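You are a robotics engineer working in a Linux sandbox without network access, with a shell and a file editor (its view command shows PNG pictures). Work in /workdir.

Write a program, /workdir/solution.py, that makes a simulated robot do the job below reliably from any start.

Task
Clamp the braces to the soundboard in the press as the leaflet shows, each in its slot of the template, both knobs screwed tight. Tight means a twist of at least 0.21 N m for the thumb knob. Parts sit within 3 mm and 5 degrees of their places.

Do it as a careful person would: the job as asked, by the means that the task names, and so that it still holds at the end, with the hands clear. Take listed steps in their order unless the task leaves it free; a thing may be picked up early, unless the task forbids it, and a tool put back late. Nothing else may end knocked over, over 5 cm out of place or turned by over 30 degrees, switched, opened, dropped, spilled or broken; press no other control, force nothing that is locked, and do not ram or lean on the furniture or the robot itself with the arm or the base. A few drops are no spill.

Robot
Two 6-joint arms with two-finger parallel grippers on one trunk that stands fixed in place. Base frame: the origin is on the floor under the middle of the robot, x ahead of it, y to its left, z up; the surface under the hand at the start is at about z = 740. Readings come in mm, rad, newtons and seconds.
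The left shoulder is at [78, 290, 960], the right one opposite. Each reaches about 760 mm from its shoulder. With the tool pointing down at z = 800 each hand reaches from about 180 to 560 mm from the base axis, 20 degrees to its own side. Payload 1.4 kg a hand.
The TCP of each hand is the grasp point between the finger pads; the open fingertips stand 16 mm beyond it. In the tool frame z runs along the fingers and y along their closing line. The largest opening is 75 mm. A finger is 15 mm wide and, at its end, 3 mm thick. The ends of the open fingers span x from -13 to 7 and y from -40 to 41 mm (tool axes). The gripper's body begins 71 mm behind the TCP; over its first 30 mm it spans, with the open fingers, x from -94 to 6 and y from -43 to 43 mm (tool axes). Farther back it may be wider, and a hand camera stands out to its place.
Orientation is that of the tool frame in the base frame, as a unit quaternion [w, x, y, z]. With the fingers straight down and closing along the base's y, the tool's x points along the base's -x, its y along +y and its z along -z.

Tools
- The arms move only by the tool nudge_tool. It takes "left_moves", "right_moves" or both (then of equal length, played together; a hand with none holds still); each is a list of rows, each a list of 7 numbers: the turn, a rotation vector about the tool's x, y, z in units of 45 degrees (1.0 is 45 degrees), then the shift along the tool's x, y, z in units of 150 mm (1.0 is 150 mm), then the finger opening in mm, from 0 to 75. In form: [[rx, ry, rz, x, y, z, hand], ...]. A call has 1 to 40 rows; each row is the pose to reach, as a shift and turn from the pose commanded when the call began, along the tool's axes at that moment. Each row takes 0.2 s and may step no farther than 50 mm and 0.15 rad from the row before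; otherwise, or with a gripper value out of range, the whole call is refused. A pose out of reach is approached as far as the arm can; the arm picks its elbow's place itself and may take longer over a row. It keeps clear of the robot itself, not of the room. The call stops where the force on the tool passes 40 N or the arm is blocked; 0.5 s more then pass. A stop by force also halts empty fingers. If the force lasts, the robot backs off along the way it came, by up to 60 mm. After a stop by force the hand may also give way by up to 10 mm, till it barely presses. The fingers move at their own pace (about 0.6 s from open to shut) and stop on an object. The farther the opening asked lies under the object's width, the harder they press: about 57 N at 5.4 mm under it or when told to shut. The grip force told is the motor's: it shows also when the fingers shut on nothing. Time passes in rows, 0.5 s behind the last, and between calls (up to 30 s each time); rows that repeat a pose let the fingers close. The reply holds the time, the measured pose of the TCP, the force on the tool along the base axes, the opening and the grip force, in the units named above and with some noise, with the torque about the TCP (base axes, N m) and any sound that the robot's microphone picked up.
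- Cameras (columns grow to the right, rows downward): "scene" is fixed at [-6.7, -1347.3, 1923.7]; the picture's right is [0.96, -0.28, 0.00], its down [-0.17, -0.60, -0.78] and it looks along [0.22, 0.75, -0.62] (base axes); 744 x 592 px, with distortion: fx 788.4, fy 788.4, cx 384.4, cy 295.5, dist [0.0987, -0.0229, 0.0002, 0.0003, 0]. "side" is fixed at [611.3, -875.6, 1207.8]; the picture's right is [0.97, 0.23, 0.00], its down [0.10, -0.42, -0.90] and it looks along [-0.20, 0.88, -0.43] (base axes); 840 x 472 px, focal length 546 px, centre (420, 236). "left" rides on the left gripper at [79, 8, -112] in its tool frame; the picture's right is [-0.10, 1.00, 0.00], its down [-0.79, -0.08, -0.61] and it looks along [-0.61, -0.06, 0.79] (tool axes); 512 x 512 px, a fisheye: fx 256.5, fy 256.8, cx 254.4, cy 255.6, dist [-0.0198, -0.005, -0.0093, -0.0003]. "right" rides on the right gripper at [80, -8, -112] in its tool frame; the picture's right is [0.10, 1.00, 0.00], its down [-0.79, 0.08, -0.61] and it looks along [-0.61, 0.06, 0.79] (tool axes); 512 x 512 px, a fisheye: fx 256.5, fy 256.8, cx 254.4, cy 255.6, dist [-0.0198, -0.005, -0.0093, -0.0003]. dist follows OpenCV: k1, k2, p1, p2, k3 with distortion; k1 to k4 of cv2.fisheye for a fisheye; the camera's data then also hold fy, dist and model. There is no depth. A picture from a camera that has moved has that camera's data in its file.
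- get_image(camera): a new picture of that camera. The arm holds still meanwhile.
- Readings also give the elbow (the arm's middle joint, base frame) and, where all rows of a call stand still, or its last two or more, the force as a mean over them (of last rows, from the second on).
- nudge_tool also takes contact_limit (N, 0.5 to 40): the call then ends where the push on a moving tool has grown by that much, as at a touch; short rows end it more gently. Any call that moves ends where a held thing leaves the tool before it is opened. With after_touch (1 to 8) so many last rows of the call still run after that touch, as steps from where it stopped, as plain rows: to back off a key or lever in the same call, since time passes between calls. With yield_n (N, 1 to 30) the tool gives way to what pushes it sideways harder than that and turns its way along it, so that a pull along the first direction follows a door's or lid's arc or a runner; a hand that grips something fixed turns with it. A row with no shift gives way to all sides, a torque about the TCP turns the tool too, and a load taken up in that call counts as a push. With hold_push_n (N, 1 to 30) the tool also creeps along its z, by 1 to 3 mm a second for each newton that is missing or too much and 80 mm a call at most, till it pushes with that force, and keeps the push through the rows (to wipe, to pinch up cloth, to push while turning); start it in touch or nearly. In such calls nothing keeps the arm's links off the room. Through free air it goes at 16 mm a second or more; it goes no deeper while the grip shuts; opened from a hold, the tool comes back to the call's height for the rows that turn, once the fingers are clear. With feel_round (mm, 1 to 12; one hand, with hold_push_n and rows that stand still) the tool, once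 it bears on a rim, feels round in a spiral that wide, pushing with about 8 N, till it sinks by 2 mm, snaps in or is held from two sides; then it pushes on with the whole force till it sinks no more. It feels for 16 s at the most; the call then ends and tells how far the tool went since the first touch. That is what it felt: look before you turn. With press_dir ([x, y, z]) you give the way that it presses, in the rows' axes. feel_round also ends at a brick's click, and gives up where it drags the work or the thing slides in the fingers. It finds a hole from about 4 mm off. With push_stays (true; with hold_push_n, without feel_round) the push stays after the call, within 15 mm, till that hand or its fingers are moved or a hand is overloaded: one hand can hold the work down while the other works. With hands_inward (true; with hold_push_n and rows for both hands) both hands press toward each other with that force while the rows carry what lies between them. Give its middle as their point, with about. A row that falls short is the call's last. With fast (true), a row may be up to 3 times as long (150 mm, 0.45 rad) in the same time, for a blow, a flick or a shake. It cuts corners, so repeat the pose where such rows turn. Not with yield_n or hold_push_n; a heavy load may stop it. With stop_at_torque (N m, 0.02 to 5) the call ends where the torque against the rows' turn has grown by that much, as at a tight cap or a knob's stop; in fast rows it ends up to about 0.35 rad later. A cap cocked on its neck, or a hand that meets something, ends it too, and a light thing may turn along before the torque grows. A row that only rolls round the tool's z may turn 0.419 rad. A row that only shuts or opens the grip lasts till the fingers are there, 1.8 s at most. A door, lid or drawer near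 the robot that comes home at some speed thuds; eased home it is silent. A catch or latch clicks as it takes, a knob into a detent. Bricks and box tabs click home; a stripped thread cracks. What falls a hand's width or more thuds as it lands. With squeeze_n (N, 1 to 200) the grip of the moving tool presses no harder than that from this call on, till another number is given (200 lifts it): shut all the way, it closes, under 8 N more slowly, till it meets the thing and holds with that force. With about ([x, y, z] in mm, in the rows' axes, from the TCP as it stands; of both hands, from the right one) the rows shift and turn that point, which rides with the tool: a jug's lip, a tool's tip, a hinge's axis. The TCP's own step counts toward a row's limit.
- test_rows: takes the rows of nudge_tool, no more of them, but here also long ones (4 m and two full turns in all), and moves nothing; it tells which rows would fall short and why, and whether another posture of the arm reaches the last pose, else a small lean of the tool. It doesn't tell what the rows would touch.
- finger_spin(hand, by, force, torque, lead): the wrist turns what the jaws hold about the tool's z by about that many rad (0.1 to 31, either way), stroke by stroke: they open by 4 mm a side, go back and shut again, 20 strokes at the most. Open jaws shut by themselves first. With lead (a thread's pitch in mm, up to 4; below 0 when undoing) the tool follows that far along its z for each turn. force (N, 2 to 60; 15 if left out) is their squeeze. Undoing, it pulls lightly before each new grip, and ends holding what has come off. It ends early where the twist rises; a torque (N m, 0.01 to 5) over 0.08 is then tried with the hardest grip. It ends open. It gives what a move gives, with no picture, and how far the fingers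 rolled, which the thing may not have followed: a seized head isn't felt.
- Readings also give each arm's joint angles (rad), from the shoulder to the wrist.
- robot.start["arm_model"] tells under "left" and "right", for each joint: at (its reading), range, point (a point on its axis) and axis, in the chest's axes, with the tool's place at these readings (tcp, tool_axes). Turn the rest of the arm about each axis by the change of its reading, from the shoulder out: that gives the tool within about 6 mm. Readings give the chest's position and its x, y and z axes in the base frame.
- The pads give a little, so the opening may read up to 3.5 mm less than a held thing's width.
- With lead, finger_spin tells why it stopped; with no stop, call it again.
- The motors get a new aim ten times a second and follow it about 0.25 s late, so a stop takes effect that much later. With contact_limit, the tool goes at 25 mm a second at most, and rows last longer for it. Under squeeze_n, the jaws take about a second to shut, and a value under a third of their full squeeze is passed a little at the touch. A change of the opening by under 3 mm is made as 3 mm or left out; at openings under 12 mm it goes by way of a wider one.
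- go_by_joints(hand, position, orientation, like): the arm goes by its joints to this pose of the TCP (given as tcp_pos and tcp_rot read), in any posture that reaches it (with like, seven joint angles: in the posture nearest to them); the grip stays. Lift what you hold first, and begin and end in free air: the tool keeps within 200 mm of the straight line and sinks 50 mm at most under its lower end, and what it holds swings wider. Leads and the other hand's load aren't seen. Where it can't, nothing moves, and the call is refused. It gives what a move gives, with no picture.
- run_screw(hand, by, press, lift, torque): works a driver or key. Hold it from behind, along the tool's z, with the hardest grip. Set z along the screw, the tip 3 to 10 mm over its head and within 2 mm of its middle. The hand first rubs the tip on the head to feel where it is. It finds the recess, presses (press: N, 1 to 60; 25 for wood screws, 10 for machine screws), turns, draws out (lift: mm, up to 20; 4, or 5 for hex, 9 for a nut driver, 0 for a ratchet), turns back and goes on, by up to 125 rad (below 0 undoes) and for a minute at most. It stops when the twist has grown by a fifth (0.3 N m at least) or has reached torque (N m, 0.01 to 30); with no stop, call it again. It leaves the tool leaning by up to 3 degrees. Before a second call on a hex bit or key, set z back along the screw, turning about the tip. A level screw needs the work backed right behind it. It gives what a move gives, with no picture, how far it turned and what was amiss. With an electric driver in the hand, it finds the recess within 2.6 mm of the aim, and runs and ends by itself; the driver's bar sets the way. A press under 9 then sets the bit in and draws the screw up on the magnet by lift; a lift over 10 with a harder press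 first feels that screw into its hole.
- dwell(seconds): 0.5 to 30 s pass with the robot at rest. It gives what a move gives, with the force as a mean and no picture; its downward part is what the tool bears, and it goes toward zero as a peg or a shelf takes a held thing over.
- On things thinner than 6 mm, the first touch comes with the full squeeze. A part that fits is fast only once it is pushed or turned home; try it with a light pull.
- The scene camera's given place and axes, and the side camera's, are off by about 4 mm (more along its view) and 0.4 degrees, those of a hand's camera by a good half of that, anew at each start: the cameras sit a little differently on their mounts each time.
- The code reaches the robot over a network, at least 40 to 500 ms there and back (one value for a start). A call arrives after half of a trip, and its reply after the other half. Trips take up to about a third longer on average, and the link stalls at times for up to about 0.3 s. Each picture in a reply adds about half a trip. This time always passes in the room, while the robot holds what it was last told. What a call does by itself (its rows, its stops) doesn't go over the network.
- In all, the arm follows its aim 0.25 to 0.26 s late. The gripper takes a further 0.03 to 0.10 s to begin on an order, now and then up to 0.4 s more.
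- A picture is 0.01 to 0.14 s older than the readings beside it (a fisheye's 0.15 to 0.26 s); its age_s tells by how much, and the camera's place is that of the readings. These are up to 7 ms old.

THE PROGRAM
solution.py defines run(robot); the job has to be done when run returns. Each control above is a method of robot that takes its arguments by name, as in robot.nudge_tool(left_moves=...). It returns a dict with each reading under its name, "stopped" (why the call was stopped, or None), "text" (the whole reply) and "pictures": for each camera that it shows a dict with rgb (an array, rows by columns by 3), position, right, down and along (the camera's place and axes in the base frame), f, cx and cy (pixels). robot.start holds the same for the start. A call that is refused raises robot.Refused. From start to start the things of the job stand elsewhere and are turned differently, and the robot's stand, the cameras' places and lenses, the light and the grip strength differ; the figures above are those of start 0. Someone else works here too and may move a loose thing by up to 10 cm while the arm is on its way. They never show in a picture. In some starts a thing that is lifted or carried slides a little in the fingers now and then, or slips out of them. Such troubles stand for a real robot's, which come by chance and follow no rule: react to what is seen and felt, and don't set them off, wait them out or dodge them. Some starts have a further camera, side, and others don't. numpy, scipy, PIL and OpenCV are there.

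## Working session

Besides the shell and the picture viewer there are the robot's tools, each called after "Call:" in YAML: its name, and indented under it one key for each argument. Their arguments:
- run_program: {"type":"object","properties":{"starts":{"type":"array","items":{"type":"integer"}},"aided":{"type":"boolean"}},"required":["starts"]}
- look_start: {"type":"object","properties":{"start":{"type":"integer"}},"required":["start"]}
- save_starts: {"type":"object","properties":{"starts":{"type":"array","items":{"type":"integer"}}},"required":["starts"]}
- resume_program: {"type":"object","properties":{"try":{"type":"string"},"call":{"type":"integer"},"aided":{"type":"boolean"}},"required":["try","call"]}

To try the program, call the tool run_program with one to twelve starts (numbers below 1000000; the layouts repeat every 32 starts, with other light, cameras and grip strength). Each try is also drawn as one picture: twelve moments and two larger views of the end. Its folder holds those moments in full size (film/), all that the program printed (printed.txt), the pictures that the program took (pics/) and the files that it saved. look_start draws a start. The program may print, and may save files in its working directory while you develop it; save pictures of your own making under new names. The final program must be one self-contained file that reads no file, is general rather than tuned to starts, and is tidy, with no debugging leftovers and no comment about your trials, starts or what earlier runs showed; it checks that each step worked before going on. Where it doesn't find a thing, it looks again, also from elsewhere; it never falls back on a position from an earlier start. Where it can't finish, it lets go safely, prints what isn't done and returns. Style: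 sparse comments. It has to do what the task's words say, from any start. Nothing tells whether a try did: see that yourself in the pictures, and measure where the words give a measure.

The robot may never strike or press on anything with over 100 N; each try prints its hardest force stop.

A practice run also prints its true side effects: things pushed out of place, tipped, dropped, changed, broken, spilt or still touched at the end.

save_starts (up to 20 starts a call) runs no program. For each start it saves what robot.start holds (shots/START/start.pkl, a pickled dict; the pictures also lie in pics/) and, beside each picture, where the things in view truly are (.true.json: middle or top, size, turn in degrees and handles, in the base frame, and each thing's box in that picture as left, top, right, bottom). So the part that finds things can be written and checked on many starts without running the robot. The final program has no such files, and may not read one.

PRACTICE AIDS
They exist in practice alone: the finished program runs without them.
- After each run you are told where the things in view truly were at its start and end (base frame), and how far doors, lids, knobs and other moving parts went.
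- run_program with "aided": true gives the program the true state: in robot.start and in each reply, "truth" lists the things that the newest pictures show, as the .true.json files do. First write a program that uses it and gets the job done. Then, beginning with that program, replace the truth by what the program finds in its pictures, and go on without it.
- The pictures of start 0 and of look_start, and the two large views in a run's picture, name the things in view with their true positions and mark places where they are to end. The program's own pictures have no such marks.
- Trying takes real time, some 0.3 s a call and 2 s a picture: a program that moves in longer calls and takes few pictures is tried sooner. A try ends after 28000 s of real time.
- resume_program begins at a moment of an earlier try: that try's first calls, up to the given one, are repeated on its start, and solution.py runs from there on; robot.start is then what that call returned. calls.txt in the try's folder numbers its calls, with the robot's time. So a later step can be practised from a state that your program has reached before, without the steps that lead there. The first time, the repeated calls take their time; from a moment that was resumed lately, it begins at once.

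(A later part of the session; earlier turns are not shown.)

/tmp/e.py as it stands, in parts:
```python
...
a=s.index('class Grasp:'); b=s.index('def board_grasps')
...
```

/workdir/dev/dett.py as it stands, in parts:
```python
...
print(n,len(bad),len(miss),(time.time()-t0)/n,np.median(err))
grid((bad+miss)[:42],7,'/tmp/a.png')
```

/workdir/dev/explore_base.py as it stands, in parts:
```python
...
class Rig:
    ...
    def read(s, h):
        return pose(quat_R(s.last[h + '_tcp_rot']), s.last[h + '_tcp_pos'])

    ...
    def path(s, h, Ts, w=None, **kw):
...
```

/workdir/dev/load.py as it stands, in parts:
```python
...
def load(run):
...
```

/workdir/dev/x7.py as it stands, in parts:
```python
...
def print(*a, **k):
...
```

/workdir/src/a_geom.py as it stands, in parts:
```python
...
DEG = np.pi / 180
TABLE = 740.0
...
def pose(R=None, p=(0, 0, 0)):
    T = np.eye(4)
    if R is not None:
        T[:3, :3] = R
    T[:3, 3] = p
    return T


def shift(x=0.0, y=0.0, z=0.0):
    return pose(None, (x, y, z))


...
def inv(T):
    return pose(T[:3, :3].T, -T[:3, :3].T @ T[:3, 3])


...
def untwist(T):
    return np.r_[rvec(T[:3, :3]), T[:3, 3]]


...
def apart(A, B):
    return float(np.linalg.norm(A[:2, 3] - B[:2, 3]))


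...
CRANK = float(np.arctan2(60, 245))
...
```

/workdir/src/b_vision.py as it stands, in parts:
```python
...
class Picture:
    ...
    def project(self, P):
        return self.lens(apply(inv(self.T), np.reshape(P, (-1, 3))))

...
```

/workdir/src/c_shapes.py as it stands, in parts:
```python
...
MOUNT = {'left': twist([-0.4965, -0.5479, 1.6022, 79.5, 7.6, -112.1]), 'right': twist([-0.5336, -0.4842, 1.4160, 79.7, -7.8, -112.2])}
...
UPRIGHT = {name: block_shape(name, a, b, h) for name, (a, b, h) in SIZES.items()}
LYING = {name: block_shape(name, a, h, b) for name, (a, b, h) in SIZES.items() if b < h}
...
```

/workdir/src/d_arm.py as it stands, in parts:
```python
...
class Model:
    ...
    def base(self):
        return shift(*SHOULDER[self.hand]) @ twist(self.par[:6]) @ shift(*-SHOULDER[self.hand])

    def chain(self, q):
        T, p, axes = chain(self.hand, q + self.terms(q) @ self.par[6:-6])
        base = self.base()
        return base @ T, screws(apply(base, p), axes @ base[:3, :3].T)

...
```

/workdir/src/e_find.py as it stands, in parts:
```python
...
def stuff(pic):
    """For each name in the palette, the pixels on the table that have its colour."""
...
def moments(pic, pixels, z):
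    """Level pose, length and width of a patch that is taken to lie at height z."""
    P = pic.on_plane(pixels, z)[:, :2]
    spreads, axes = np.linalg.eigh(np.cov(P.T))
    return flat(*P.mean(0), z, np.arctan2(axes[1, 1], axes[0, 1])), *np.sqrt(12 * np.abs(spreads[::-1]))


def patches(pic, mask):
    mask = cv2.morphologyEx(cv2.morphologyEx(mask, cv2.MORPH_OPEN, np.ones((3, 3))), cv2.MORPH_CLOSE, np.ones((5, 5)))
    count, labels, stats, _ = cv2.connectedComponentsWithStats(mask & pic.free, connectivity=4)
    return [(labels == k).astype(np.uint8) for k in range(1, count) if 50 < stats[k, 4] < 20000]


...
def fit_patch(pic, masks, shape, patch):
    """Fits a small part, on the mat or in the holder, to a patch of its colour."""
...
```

```bash
cd /workdir; cat dev/ck.py dev/hook.py dev/x7.py dev/x15.py | cut -c1-260; cat mk.sh
```

```text
exec(open('/workdir/dev/plan.py').read().split("if __name__")[0])
_h=open('/workdir/dev/hook.py').read()
class Counted: pass
exec(_h[_h.index('def thaw'):_h.index('def checkpoint')])
def ck(path):
    return thaw(pickle.load(open('/workdir/runs/'+path,'rb'))[1],{},None)


import pickle, time, os, copy, traceback
np.set_printoptions(precision=2, suppress=True, linewidth=170)
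REC = {'pics': [], 'calls': [], 'notes': []}
_look, _note = Arm.look, Arm.note
NOW = {'t': 0.0, 'call': 0, 'reply': None}


def say(*a):
    with open('log.txt', 'a') as f:
        print(f"[{NOW['t']:.0f}s c{NOW['call']} p{len(REC['pics']) - 1}]", *a, file=f)


def look_(self):
    pic = _look(self)
    REC['pics'].append(dict(hand=self.hand, q=pic.q, T=pic.T, cov=pic.cov, width=self.width, mount=self.model.mount, eye=self.model.eye(),
                            gains=self.gains, f=pic.f, c=pic.c, k=pic.k, t=NOW['t'], call=NOW['call'], fits=[], truth=NOW.get('truth')))
    pic.rec = REC['pics'][-1]
    return pic


def note_(self, reply):
    _note(self, reply)
    NOW['t'], NOW['reply'] = reply['t'], reply
    REC['calls'].append((self.hand, reply['t'], self.q.copy(), getattr(self, 'aim', self.q).copy(), self.width, reply[self.hand + '_force'], reply[self.hand + '_ft_torque'], NOW['call'], self.model.tool(self.q)))
    for line in reply.get('text', '').split('\n'):
        if 'sound' in line or 'heard' in line:
            say(line)


Arm.look, Arm.note = look_, note_
_fit = Fit.__init__


def fit_(self, pic, E, guess, cov, reach=None):
    _fit(self, pic, E, guess, cov, reach)
    if hasattr(pic, 'rec'):
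        pic.rec['fits'].append(dict(E=len(E.P), top=round(float(E.P[:, 2].max()), 1), guess=guess, cov=cov, C=self.C, good=self.good, share=self.share))


Fit.__init__ = fit_


class Counted:
    def __init__(self, robot):
        self.robot, self.start, self.Refused = robot, robot.start, robot.Refused

    def __getattr__(self, name):
        f = getattr(self.robot, name)

        def call(**kw):
            r = f(**kw)
            NOW['call'] += 1
            if 'truth' in r:
                NOW['truth'] = r['truth']
            return r
        return call


def dump():
    pickle.dump(REC, open('rec.pkl', 'wb'))


def freeze(o, memo):
    if isinstance(o, Shape):
        return ('@shape', o.name, o.top)
    if isinstance(o, Counted):
        return ('@robot',)
    if isinstance(o, Picture):
        return ('@pic', cv2.imencode('.jpg', np.clip(o.img * .8, 0, 255).astype(np.uint8), [1, 95])[1], {k: v for k, v in o.__dict__.items() if k not in ('img', 'rec')})
    if isinstance(o, (list, tuple)):
        return type(o)(freeze(v, memo) for v in o)
    if isinstance(o, dict):
        return {freeze(k, memo): freeze(v, memo) for k, v in o.items()}
    if type(o).__name__ in globals() and hasattr(o, '__dict__'):
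        if id(o) in memo:
            return ('@ref', id(o))
        memo.add(id(o))
        return ('@obj', id(o), type(o).__name__, freeze(o.__dict__, memo))
    return o


def thaw(o, memo, robot):
    if isinstance(o, tuple) and o and isinstance(o[0], str) and o[0][:1] == '@':
        if o[0] == '@shape':
            return next(s for s in [v for v in globals().values() if isinstance(v, Shape)] + [*UPRIGHT.values(), *LYING.values()] if (s.name, s.top) == o[1:])
        if o[0] == '@pic':
            pic = object.__new__(Picture)
            pic.__dict__.update(o[2], img=cv2.imdecode(o[1], 1).astype(np.float32) / .8)
            return pic
        if o[0] == '@robot':
            return robot
        if o[0] == '@ref':
            return memo[o[1]]
        memo[o[1]] = new = object.__new__(globals()[o[2]])
        new.__dict__.update(thaw(o[3], memo, robot))
        return new
    if isinstance(o, (list, tuple)):
        return type(o)(thaw(v, memo, robot) for v in o)
    if isinstance(o, dict):
        return {thaw(k, memo, robot): thaw(v, memo, robot) for k, v in o.items()}
    return o


def checkpoint(b, name):
    pickle.dump((NOW['call'], freeze(b, set())), open(f'ck_{name}.pkl', 'wb'))



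def restored(robot, cls):
    robot = Counted(robot)
    if 'STATE' not in globals():
        return cls(robot), True
    import base64, zlib
    NOW['call'], state = pickle.loads(zlib.decompress(base64.b64decode(STATE)))
    b = thaw(state, {}, robot)
    b.__class__ = cls
    for arm in b.arms.values():
        arm.__dict__.setdefault('gains', 1.0)
    return b, False


_send = Arm.send
REC['sends'] = []


def send_(self, aims, pace=1.0, **options):
    before, aim = self.q.copy(), self.aim.copy()
    try:
        return _send(self, aims, pace, **options)
    finally:
        r = NOW['reply']
        REC['sends'].append(dict(hand=self.hand, q0=before, aim0=aim, aims=np.clip(aims, Q_MIN, Q_MAX), q=self.q.copy(), pace=pace, call=NOW['call'], t=NOW['t'],
                                 held=self.held.shape.name if self.held else None, F=r[self.hand + '_force'], M=r[self.hand + '_ft_torque'], opt=options))


Arm.send = send_


def traced(cls, name, after):
    f = getattr(cls, name)

    def g(self, *a, **k):
        c = NOW['call']
        r = f(self, *a, **k)
        after(self, r, NOW['call'] - c, *a, **k)
        return r
    setattr(cls, name, g)


def _heights(self, r, n, arm, level, keys):
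    say('   keys', r.ravel(), 'shares', [round(f['share'], 2) for f in REC['pics'][-1]['fits']])


traced(Hands, 'offsets', _heights)
traced(Arm, 'mend', lambda self, r, n, measure, within, tries: within < .6 and say('   mend', n, measure()[0]))
traced(Hands, 'take', lambda self, r, n, arm, thing, grasp, *a: say('took', f'@{arm.tool()[0, 3]:.0f},{arm.tool()[1, 3]:.0f} lean {np.linalg.norm(rvec(grasp.A[:3, :3] @ grasp.G[:3, :3].T)) / DEG:.0f}', thing.shape.name, arm.hand, 'tilt', grasp.tilt, apply(gras

traced(Bench, 'scan', lambda self, r, n, pic: say('scan', pic.T[:2, 3].round(), [f"{t.shape.name[:4]}{t.shape.top}@{t.X[0, 3]:.0f},{t.X[1, 3]:.0f} {t.trust:.2f}" for t in r]))

_rub = Hands.rub


def rub_(self, arm, seat, offsets, enough):
    out, r = [str((inv(seat) @ arm.tool() @ arm.held.X)[:3, 3].round(1)) + ':'] * bool(len(offsets)), False
    for o in offsets:
        r = _rub(self, arm, seat, [o], enough)
        out.append(str((inv(seat) @ arm.tool() @ arm.held.X)[:3, 3].round(1)))
        if r:
            break
    out and say('   rub', r, *out)
    return r


Hands.rub = rub_


def truth_of(name):
    return [(np.round(t['centre']).astype(int).tolist(), round(t['yaw']), round(t['tilt'])) for t in NOW.get('truth') or [] if name in t['name'] and 'rest' not in t['name']]


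traced(Hands, 'proud', lambda self, r, n, arm, thing, *a: say('proud', thing.shape.name, round(r, 1), [round(f['share'], 2) for f in REC['pics'][-1]['fits']], [t for t in truth_of(thing.shape.name) if t[0][2] > 758]))
traced(Hands, 'turn_knob', lambda self, r, n, arm, seat, grasp, start, end, step, idle: say('   stroke', arm.hand, grasp.tilt, round(start / DEG), round(end / DEG), f'most {r:.2f} idle {np.median(idle):.2f} calls {n}'))
traced(Job, "find_again", lambda self, r, n, thing, trial: say('again', thing.shape.name, untwist(thing.X), truth_of(thing.shape.name)))


def print(*a, **k):
    import builtins
    if k or a[0] != 'Trouble:':
        builtins.print(*a, **k)
    if not k:
        say('##', *a)
        if a[0] == 'Trouble:' and not isinstance(a[1], Trouble):
            say('## Error', traceback.format_exc()[-700:])


def run(robot):
    b, fresh = restored(robot, Job)
    for key, value in dict(scanned=set(), work=None, idle={}, done=0).items():
        b.__dict__.setdefault(key, value)
    for t in b.things:
        t.__dict__.setdefault('origin', t.X)
    b.done = globals().get('FIRST', b.done)
    steps = list(b.steps())[:globals().get('LAST', 99)]
    steps = [(n, (lambda *a: None) if k in globals().get('SKIP', ()) else f, a) for k, (n, f, a) in enumerate(steps)]
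    t0 = time.time()
    try:
        while b.done < len(steps) and b.attempt(*steps[b.done][1:]):
            b.done += 1
            say('done', steps[b.done - 1][0], f'real {time.time() - t0:.0f}')
            checkpoint(b, str(b.done))
        b.attempt(b.withdraw)
        print('left:', [s[0] for s in steps[b.done:]][:1], f'real {time.time() - t0:.0f}')
    except Exception:
        say(traceback.format_exc()[-900:])
        print('crash')
    finally:
        dump()


_sound = Hands.sound


def sound_(self, arm, base, beside):
    before = arm.held.X[:3, 3].copy()
    _sound(self, arm, base, beside)
    say('   sound', arm.held.X[:3, 3] - before)


Hands.sound = sound_
traced(Job, 'stand_up', lambda self, r, n, thing: say('stood', r.shape.top, truth_of(thing.shape.name)))
traced(Hands, 'put', lambda self, r, n, arm, X: say('put', untwist(X)))
_foot = foot_side


def foot_side(pic, fit, shape):
    r = _foot(pic, fit, shape)
    say('   foot', r, 'eye', inv(fit.C)[:3, 3], [round(f['share'], 2) for f in pic.rec['fits']], round(yaw_of(fit.X) / DEG), [t for t in truth_of(shape.name) if t[2] > 45])
    return r
traced(Hands, 'track_press', lambda self, r, n, arm: say('press', self.press.X[:2, 3], round(yaw_of(self.press.X) / DEG, 1), [round(f['share'], 2) for f in REC['pics'][-1]['fits']], truth_of('orange')))
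traced(Hands, 'draw_press', lambda self, r, n, d: say('drew', d, n))

traced(Bench, 'resting', lambda self, r, n, pic, patch: r[1] > 18 and r[2] > 5 and say('   patch', r[0][:3, 3].round(), round(yaw_of(r[0]) / DEG), round(r[1]), round(r[2]), 'far', round(np.linalg.norm(pic.T[:3, 3] - r[0][:3, 3]))))
traced(Hands, 'seize', lambda self, r, n, arm, thing, grasp: grasp.play > 3 and say('   SEIZE', r, round(arm.width, 1), 'tip', apply(arm.tool(), (2, 0, 14)).round(), 'low', grasp.low, 'tilt', grasp.tilt, 'open', grasp.opening, truth_of(thing.shape.name)))


def kind(g):
    R = g.A[:3, :3] @ g.G[:3, :3].T
    return round(abs(np.arcsin(R[2, 1])) / DEG), round((g.play - 3) / .7)


def run(robot):
    b, fresh = restored(robot, Job)
    rng = np.random.default_rng(int(abs(b.arms['left'].q[0]) * 1e7))
    try:
        for k, (n, f, a) in enumerate(b.steps()):
            if k in (0, 1, 4):
                b.attempt(f, a)
        for trial in range(TRIES):
            name = 'cross brace' if trial % 4 < 3 else 'fan brace'
            try:
                cands = sorted(b.loose(name), key=lambda t: (t.shape.top > 10) * (trial % 2) * 500 - clearance(t.X[None, :3, 3] + [0, 0, 5], b.boxes([t]), 0) + rng.uniform(0, 30))
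                thing = b.inspect(cands[0])
                boxes = b.boxes([thing])
                gs = [g for g in thing.shape.rough if g.tilt >= 30 and (kind(g)[0] >= 24 or kind(g)[1] >= 20)]
                gs, strains = takeable([b.arms['right'].model], gs, thing.X, boxes)
                kinds = sorted({kind(g) for g in gs})
                spots = b.spots(thing)
                spots = [X for X in spots if X[0, 3] > 380 and X[1, 3] < -100 and clearance(X[None, :3, 3] + [0, 0, 5], boxes, 0) > 60]
                spots = [spots[i] for i in rng.permutation(len(spots))[:150]] or b.spots(thing)[::20]
                move = None
                for kk in rng.permutation(len(kinds)):
                    sel = [i for i, g in enumerate(gs) if kind(g) == kinds[kk] and g.tilt >= (48 if kinds[kk][1] else 30)]
                    move = sel and placing([b.arms['right'].model], [gs[i] for i in sel], strains[..., sel], spots, boxes)
                    if move:
                        break
                if not move:
                    move = best_move([b.arms['right'].model], thing.shape.grasps + thing.shape.rough, thing.X, spots, boxes)
                if not move:
                    say('TRY none')
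                    continue
                arm, g = b.arm('right'), copy.copy(move.grasp)
                err = rng.normal(0, 1, 3) * [1, 1, 1.0]
                g.A = shift(*err) @ g.A
                tag = f'TRY {name[:3]}{thing.shape.top} kind {kind(g)} tilt {g.tilt} r {apart(thing.X, shift(*SHOULDER["right"])):.0f} err {err.round(1)}'
                b.work = thing
                try:
                    b.take(arm, thing, g)
                    w = arm.width
                    lay = thing.shape.top > 10 and trial % 4 != 2
                    b.put(arm, move.to @ pose(rx(rng.choice([-1, 1]) * 45 * DEG), (0, 0, 6)) if lay else move.to)
                    thing.X = move.to
                    after = b.inspect(thing)
                    D = inv(move.to) @ after.X
                    say(tag, f'OK width {w:.1f} then top {after.shape.top} lay {lay} off {D[:2, 3].round()} {(yaw_of(D) / DEG + 90) % 180 - 90:.0f}')
                except Trouble as t:
                    b.recover(0)
                    say(tag, 'FAIL', str(t)[:40], [(x.shape.top, (inv(thing.origin) @ x.X)[:2, 3].round()) for x in b.loose(name) if apart(x.X, thing.X) < 60])
            except Exception:
                say(traceback.format_exc()[-600:])
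                b.free_hand()
        b.attempt(b.withdraw)
    finally:
        dump()
#!/bin/bash
# mk.sh [x7[,more]] [checkpoint]
cd /workdir; cat src/*.py > solution.py
if [ -n "$1" ]; then cat dev/hook.py >> solution.py; for f in ${1//,/ }; do cat dev/$f.py >> solution.py; done; fi
if [ -n "$2" ]; then python3 - "$2" <<'PY'
import sys,zlib,base64,pickle
d=open('runs/'+sys.argv[1],'rb').read(); print('resume at call',pickle.loads(d)[0])
open('solution.py','a').write('\nSTATE = %r\n'%base64.b64encode(zlib.compress(d)))
PY
fi
python3 -m py_compile solution.py && wc -l solution.py
python3 -m pyflakes solution.py 2>/dev/null | head
```

```bash
cd /workdir; cat dev/load.py | head -30; cat > dev/t286.py <<'E'
exec(open('/workdir/dev/st.py').read())
tiles=[]
R,P=load('052_start286') if False else (None,None)
E
python3 - <<'E'
exec(open('/workdir/dev/st.py').read())
import inspect
print(load.__code__.co_varnames)
E
```

```text
exec(open('/workdir/dev/e.py').read().replace('__file__','"/workdir/dev/e.py"'))
def load(run):
    R=pickle.load(open(f'/workdir/runs/{run}/rec.pkl','rb'))
    files=[f for f in sorted(glob.glob(f'/workdir/runs/{run}/pics/*.png'),key=lambda f:int(os.path.basename(f).split('_')[0])) if not os.path.basename(f).startswith('000') and ('left' in f or 'right' in f)]
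    def get(i):
        m=R['pics'][i]
        f=files[i-len(R['pics'])]
        pic=Picture(dict(rgb=cv2.imread(f)[...,::-1],f=m['f'][0],fy=m['f'][1],cx=m['c'][0],cy=m['c'][1],dist=m['k']),m.get('gains',1.0))
        pic.T,pic.cov,pic.q,pic.hand,pic.meta=m['T'],m['cov'],m['q'],m['hand'],m
        return pic.without(pic.shadow(finger_lumps(m['width'])+BODY,inv(m['mount']),2))
    return R,get
def truth(start):
    out={}
    for f in glob.glob(f'/workdir/shots/{start%32}/pics/*.true.json'):
        d=json.load(open(f))
        for t in (d['things'] if isinstance(d,dict) and 'things' in d else d):
            out[json.dumps({k:v for k,v in t.items() if 'box' not in k},sort_keys=True)]=t
    return list(out.values())
def crop(pic,items,uv,half=40,k=3,gain=1.5,label='',mask=False):
    im=draw(pic,items,k,gain,mask); im=np.pad(im,((half*k,half*k),(half*k,half*k),(0,0)))
    x,y=(np.clip(511-np.round(uv),0,511)*k).astype(int); im=im[y:y+2*half*k,x:x+2*half*k].copy()
    cv2.putText(im,label,(2,12),0,.42,(255,255,0),1)
    return im
def shapes_by_len():
    return {len(s.edges.P):s for s in [PRESS,BOARD,TEMPLATE,CAUL,KNOB,*LYING.values(),*UPRIGHT.values()]}
def shown(get,i,k=2,only=None,gain=1.4):
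    pic=get(i); S=shapes_by_len()
    return draw(pic,[(S[f['E']].edges.coloured((0,0,0)),f['C']) for f in pic.meta['fits'] if f['E'] in S and (only is None or S[f['E']] in only)],k,gain,label=str(i))
def calls(R,a,b,X=None):
    for c in R['calls']:
('run', 'f', 'get')
```

```bash
cd /workdir; cat > dev/t286.py <<'E'
exec(open('/workdir/dev/st.py').read())
R,get=load('052_start286')
tiles=[]
for i in (62,64,100,102,103,105,121,122,140,141,159,160):
    pic=get(i); P=np.array([833,-478,748.])
    uv=pic.project(P)[0]; m=stuff(pic)
    out=[]
    for patch in patches(pic,m['cross brace']):
        X,l,w=moments(pic,cv2.findNonZero(patch),TABLE+10)
        if apart(X,shift(*P))<70:
            fs=[fit_patch(pic,m,s,patch) for s in (UPRIGHT['cross brace'],LYING['cross brace'])]
            out.append((round(l),round(w),round(np.linalg.norm(pic.T[:3,3]-X[:3,3])),[(round(f.merit,2),f.good,round(f.share,2)) for f in fs]))
    print(i,pic.T[:3,3].round(),uv.round(),out)
    im=np.clip(pic.img*1.3,0,255).astype(np.uint8); im[pic.free==0]//=2
    im2=im.copy(); im2[m['cross brace']>0]=(255,0,255)
    x,y=np.round(uv).astype(int)
    c=[cv2.resize(np.pad(a,((60,60),(60,60),(0,0)))[y:y+120,x:x+120][::-1,::-1],None,fx=2,fy=2,interpolation=0) for a in (im,im2)]
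    t=np.vstack(c).copy(); cv2.putText(t,str(i),(2,14),0,.5,(255,255,0)); tiles.append(t)
cv2.imwrite('/tmp/a.png',np.vstack([np.hstack(tiles[:6]),np.hstack(tiles[6:])])[...,::-1])
E
python3 dev/t286.py
```

```text
62 [ 573. -442.  869.] [276. 172.] [(112, 21, 286, [(np.float64(0.89), 85, 0.83), (np.float64(0.65), 52, 0.43)])]
64 [ 565. -421.  898.] [251. 164.] []
100 [ 401. -445. 1021.] [309. 298.] [(73, 14, 520, [(np.float64(0.44), 21, 0.3), (np.float64(0.56), 32, 0.53)])]
102 [ 577. -421.  848.] [247. 195.] []
103 [ 592. -454.  851.] [206. 181.] [(109, 22, 256, [(np.float64(0.94), 93, 0.9), (np.float64(0.69), 63, 0.53)])]
105 [ 569. -420.  907.] [253. 149.] [(113, 18, 319, [(np.float64(0.89), 88, 0.85), (np.float64(0.71), 55, 0.46)])]
121 [ 581. -418.  850.] [240. 188.] []
122 [ 589. -452.  842.] [193. 192.] [(110, 22, 251, [(np.float64(0.96), 96, 0.93), (np.float64(0.62), 50, 0.42)])]
140 [ 587. -419.  864.] [242. 163.] []
141 [ 598. -453.  866.] [220. 157.] []
159 [ 578. -420.  848.] [243. 193.] []
160 [ 593. -453.  855.] [207. 174.] [(151, 27, 314, [(np.float64(0.5), 40, 0.39), (np.float64(0.09), 45, 0.38)])]
```

View /tmp/a.png

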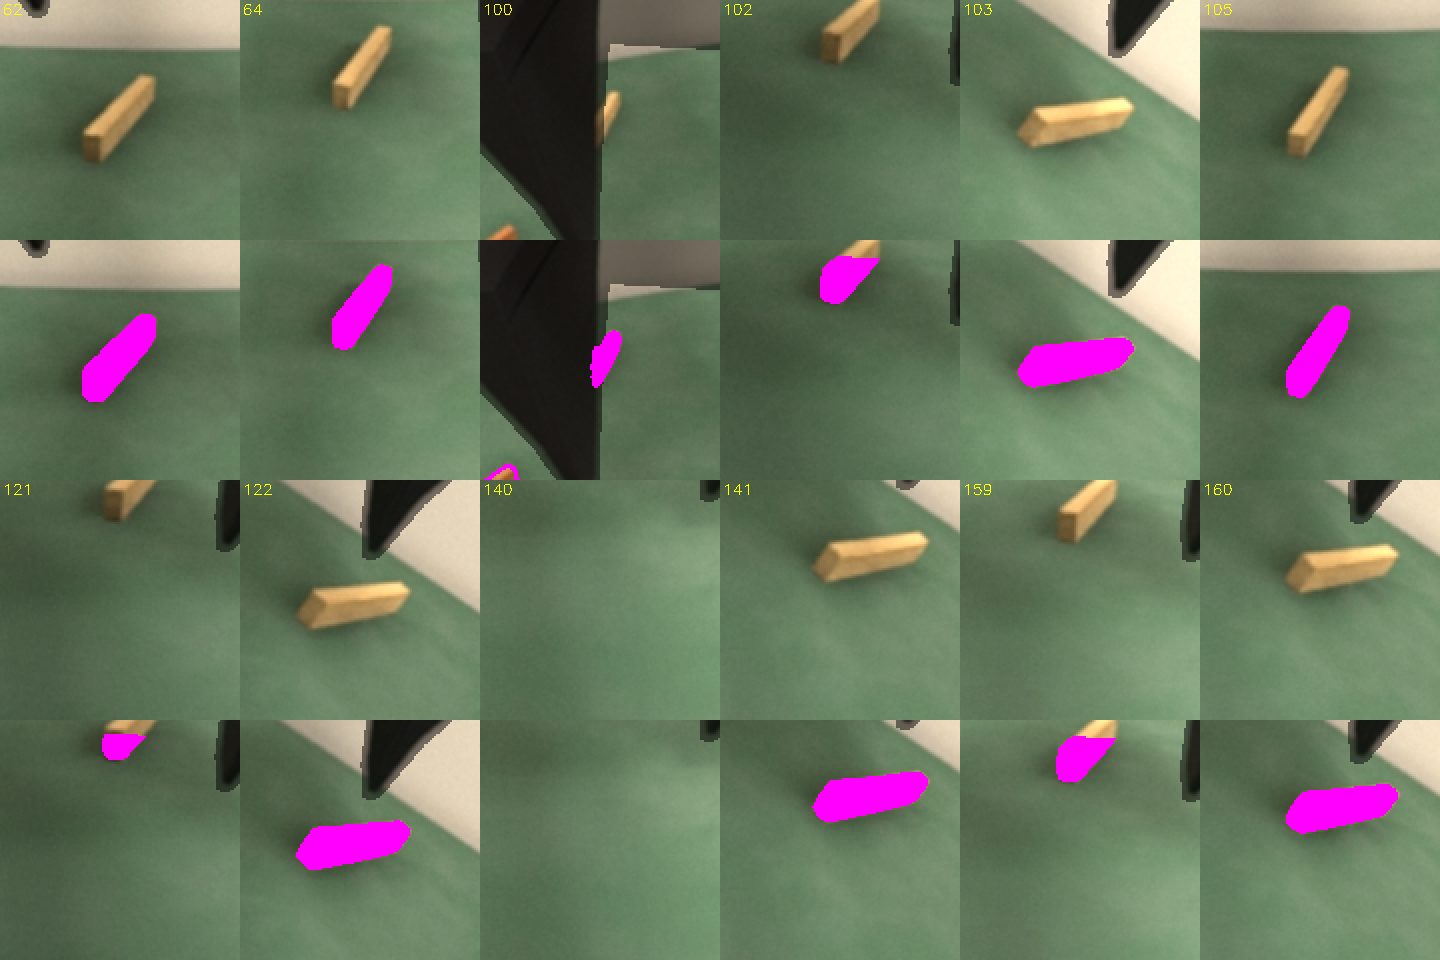

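```bash
cd /workdir; cat > dev/t286b.py <<'E'
exec(open('/workdir/dev/st.py').read())
run=sys.argv[1]
R,get=load(run)
files=[f for f in sorted(glob.glob(f'/workdir/runs/{run}/pics/*.png'),key=lambda f:int(os.path.basename(f).split('_')[0])) if not os.path.basename(f).startswith('000') and ('left' in f or 'right' in f)]
for i,m in enumerate(R['pics']):
    d=json.load(open(files[i-len(R['pics'])][:-4]+'.json'))
    T=pose(np.array([d['right'],d['down'],d['along']]).T,d['position'])
    C=inv(chain(m['hand'],m['q'])[0])@T
    e=untwist(inv(MOUNT[m['hand']])@C)
    if i==0 or 'base' not in globals(): base={}
    b=base.setdefault(m['hand'],e)
    e=e-b
    if np.abs(e[:3]).max()>.25*DEG or np.abs(e[3:]).max()>1.2: print(i,m['hand'],(e[:3]/DEG).round(1),e[3:].round(1),'q',(m['q']/DEG).round(),'call',m['call'])
print(len(R['pics']),CRANK/DEG)
E
python3 dev/t286b.py 052_start286
```

```text
5 left [ 0.  -0.1  0.1] [-1.4  0.3  0.2] q [22. 44. 59. 56. 86. 59.] call 16
17 left [ 0.  -0.   0.2] [-2.2  0.3  0. ] q [ -8.  37.  98.  43.  84. 101.] call 54
18 left [-0.1 -0.1  0.2] [-2.2 -0.3 -0.4] q [ -8.  34.  96.  49.  84. 102.] call 60
20 left [-0.2 -0.   0.1] [-1.5 -1.1 -0.7] q [  30.   52.   65.   61.   85. -106.] call 68
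21 left [-0.1 -0.1  0.1] [-1.5 -1.1 -0.8] q [  30.   52.   65.   61.   85. -106.] call 70
22 left [-0.1  0.   0.1] [-1.4 -1.  -1.1] q [  30.   53.   65.   61.   85. -106.] call 72
23 left [-0.1 -0.1  0.1] [-1.3 -1.  -0.6] q [  30.   54.   67.   57.   85. -106.] call 74
24 left [-0.2  0.   0.1] [-1.4 -1.1 -1. ] q [  30.   54.   68.   56.   84. -106.] call 76
47 left [-0.  -0.   0.1] [-1.5  0.8  0.4] q [-35.  26.  86.  68.  90.   3.] call 145
48 left [ 0.  -0.   0.1] [-1.3  0.6  0.2] q [-22.  50.  47.  74.  90.   3.] call 147
50 right [ 0.5 -0.1  0.1] [-0.5  0.2 -2. ] q [-26.  63.  38.  54.  90.   2.] call 152
64 right [ 2.7  0.2 -0. ] [ 1.4 -7.5 -6.9] q [-12.  72.  25.  37.  91.   2.] call 208
77 left [ 0.  -0.1  0.1] [-1.5  0.7  0.4] q [-35.  26.  86.  67.  90.   3.] call 235
96 left [ 0.1 -0.1  0.1] [-1.3  0.4  0.3] q [-35.  26.  87.  67.  90.   3.] call 295
102 right [ 1.6  0.1 -0. ] [ 0.6 -7.6 -4.4] q [-12.  76.  26.  29.  91.   2.] call 308
103 right [-0.3 -0.2 -0.2] [-1.1  2.   0.4] q [ -7.  79.  26.  28.  94. -34.] call 310
105 right [ 1.   0.1 -0.1] [ 0.9 -4.  -2.1] q [-12.  71.  24.  36.  91.   2.] call 317
118 left [ 0.  -0.1  0.1] [-1.6  0.8  0.4] q [-35.  26.  87.  67.  90.   3.] call 344
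119 left [ 0.1 -0.   0.1] [-1.3  0.4  0.4] q [-22.  50.  46.  74.  90.   3.] call 346
121 right [ 0.7 -0.  -0. ] [ 0.6 -1.9 -2.3] q [-11.  76.  26.  29.  90.   2.] call 351
122 right [-0.3 -0.2 -0.1] [-0.9  1.7  0.3] q [ -7.  80.  25.  29.  94. -34.] call 353
125 right [ 0.6 -0.   0.1] [ 0.4 -2.1 -0.1] q [-36.  27.  83.  66.  90.   3.] call 362
137 left [ 0.  -0.1  0.2] [-1.5  0.7  0.2] q [-35.  26.  87.  67.  90.   2.] call 387
140 right [2.4 0.  0.1] [  0.6 -10.7  -6. ] q [-12.  76.  23.  30.  90.   2.] call 394
141 right [3.7 2.6 1.5] [ 17.7 -20.7  -6.5] q [ -7.  78.  24.  28.  94. -34.] call 396
144 right [ 0.4 -0.1  0.1] [ 0.4 -1.2  0.2] q [-36.  27.  83.  67.  91.   3.] call 405
156 left [ 0.  -0.1  0.1] [-1.5  0.5  0.2] q [-35.  26.  86.  68.  90.   3.] call 430
159 right [ 0.7 -0.   0. ] [ 0.5 -3.  -1.9] q [-12.  76.  27.  29.  90.   2.] call 452
160 right [1.5 1.  0.7] [ 7.8 -9.5 -2. ] q [ -7.  78.  25.  28.  94. -34.] call 454
162 right [-1.6 -0.1 -0. ] [-0.3 10.3  1.6] q [-12.  73.  26.  36.  91.   2.] call 461
174 left [ 0.  -0.   0.1] [-1.3  0.1  0.3] q [ 7. 50. 51. 48. 90.  3.] call 486
175 left [ 0.  -0.1  0.1] [-1.2  0.7  0.4] q [-35.  26.  87.  67.  90.   3.] call 488
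178 right [ 0.8 -0.  -0.1] [ 0.1 -3.8 -1.9] q [-11.  78.  26.  30.  90.   3.] call 510
181 right [-0.9 -0.1 -0.1] [0.1 5.2 1.9] q [-12.  70.  27.  35.  91.   2.] call 519
194 left [ 0.1 -0.   0.1] [-1.6  0.4  0.3] q [-36.  26.  87.  67.  90.   3.] call 546
198 right [-1.  -0.7 -0.4] [-2.6  2.9  1.8] q [ -7.  80.  25.  30.  94. -34.] call 555
200 right [2.8 0.2 0. ] [  1.4 -10.2  -6.6] q [-12.  70.  25.  38.  91.   2.] call 562
213 left [ 0.  -0.1  0.1] [-1.5  0.5  0.2] q [-35.  25.  87.  67.  90.   3.] call 589
232 left [ 0.  -0.1  0.1] [-1.4  0.6  0.3] q [-35.  26.  87.  67.  90.   3.] call 639
234 left [ 0.1 -0.1  0.1] [-1.3  0.1  0.6] q [-16.  46.  62.  37.  90.   2.] call 643
237 13.760785111791238
```

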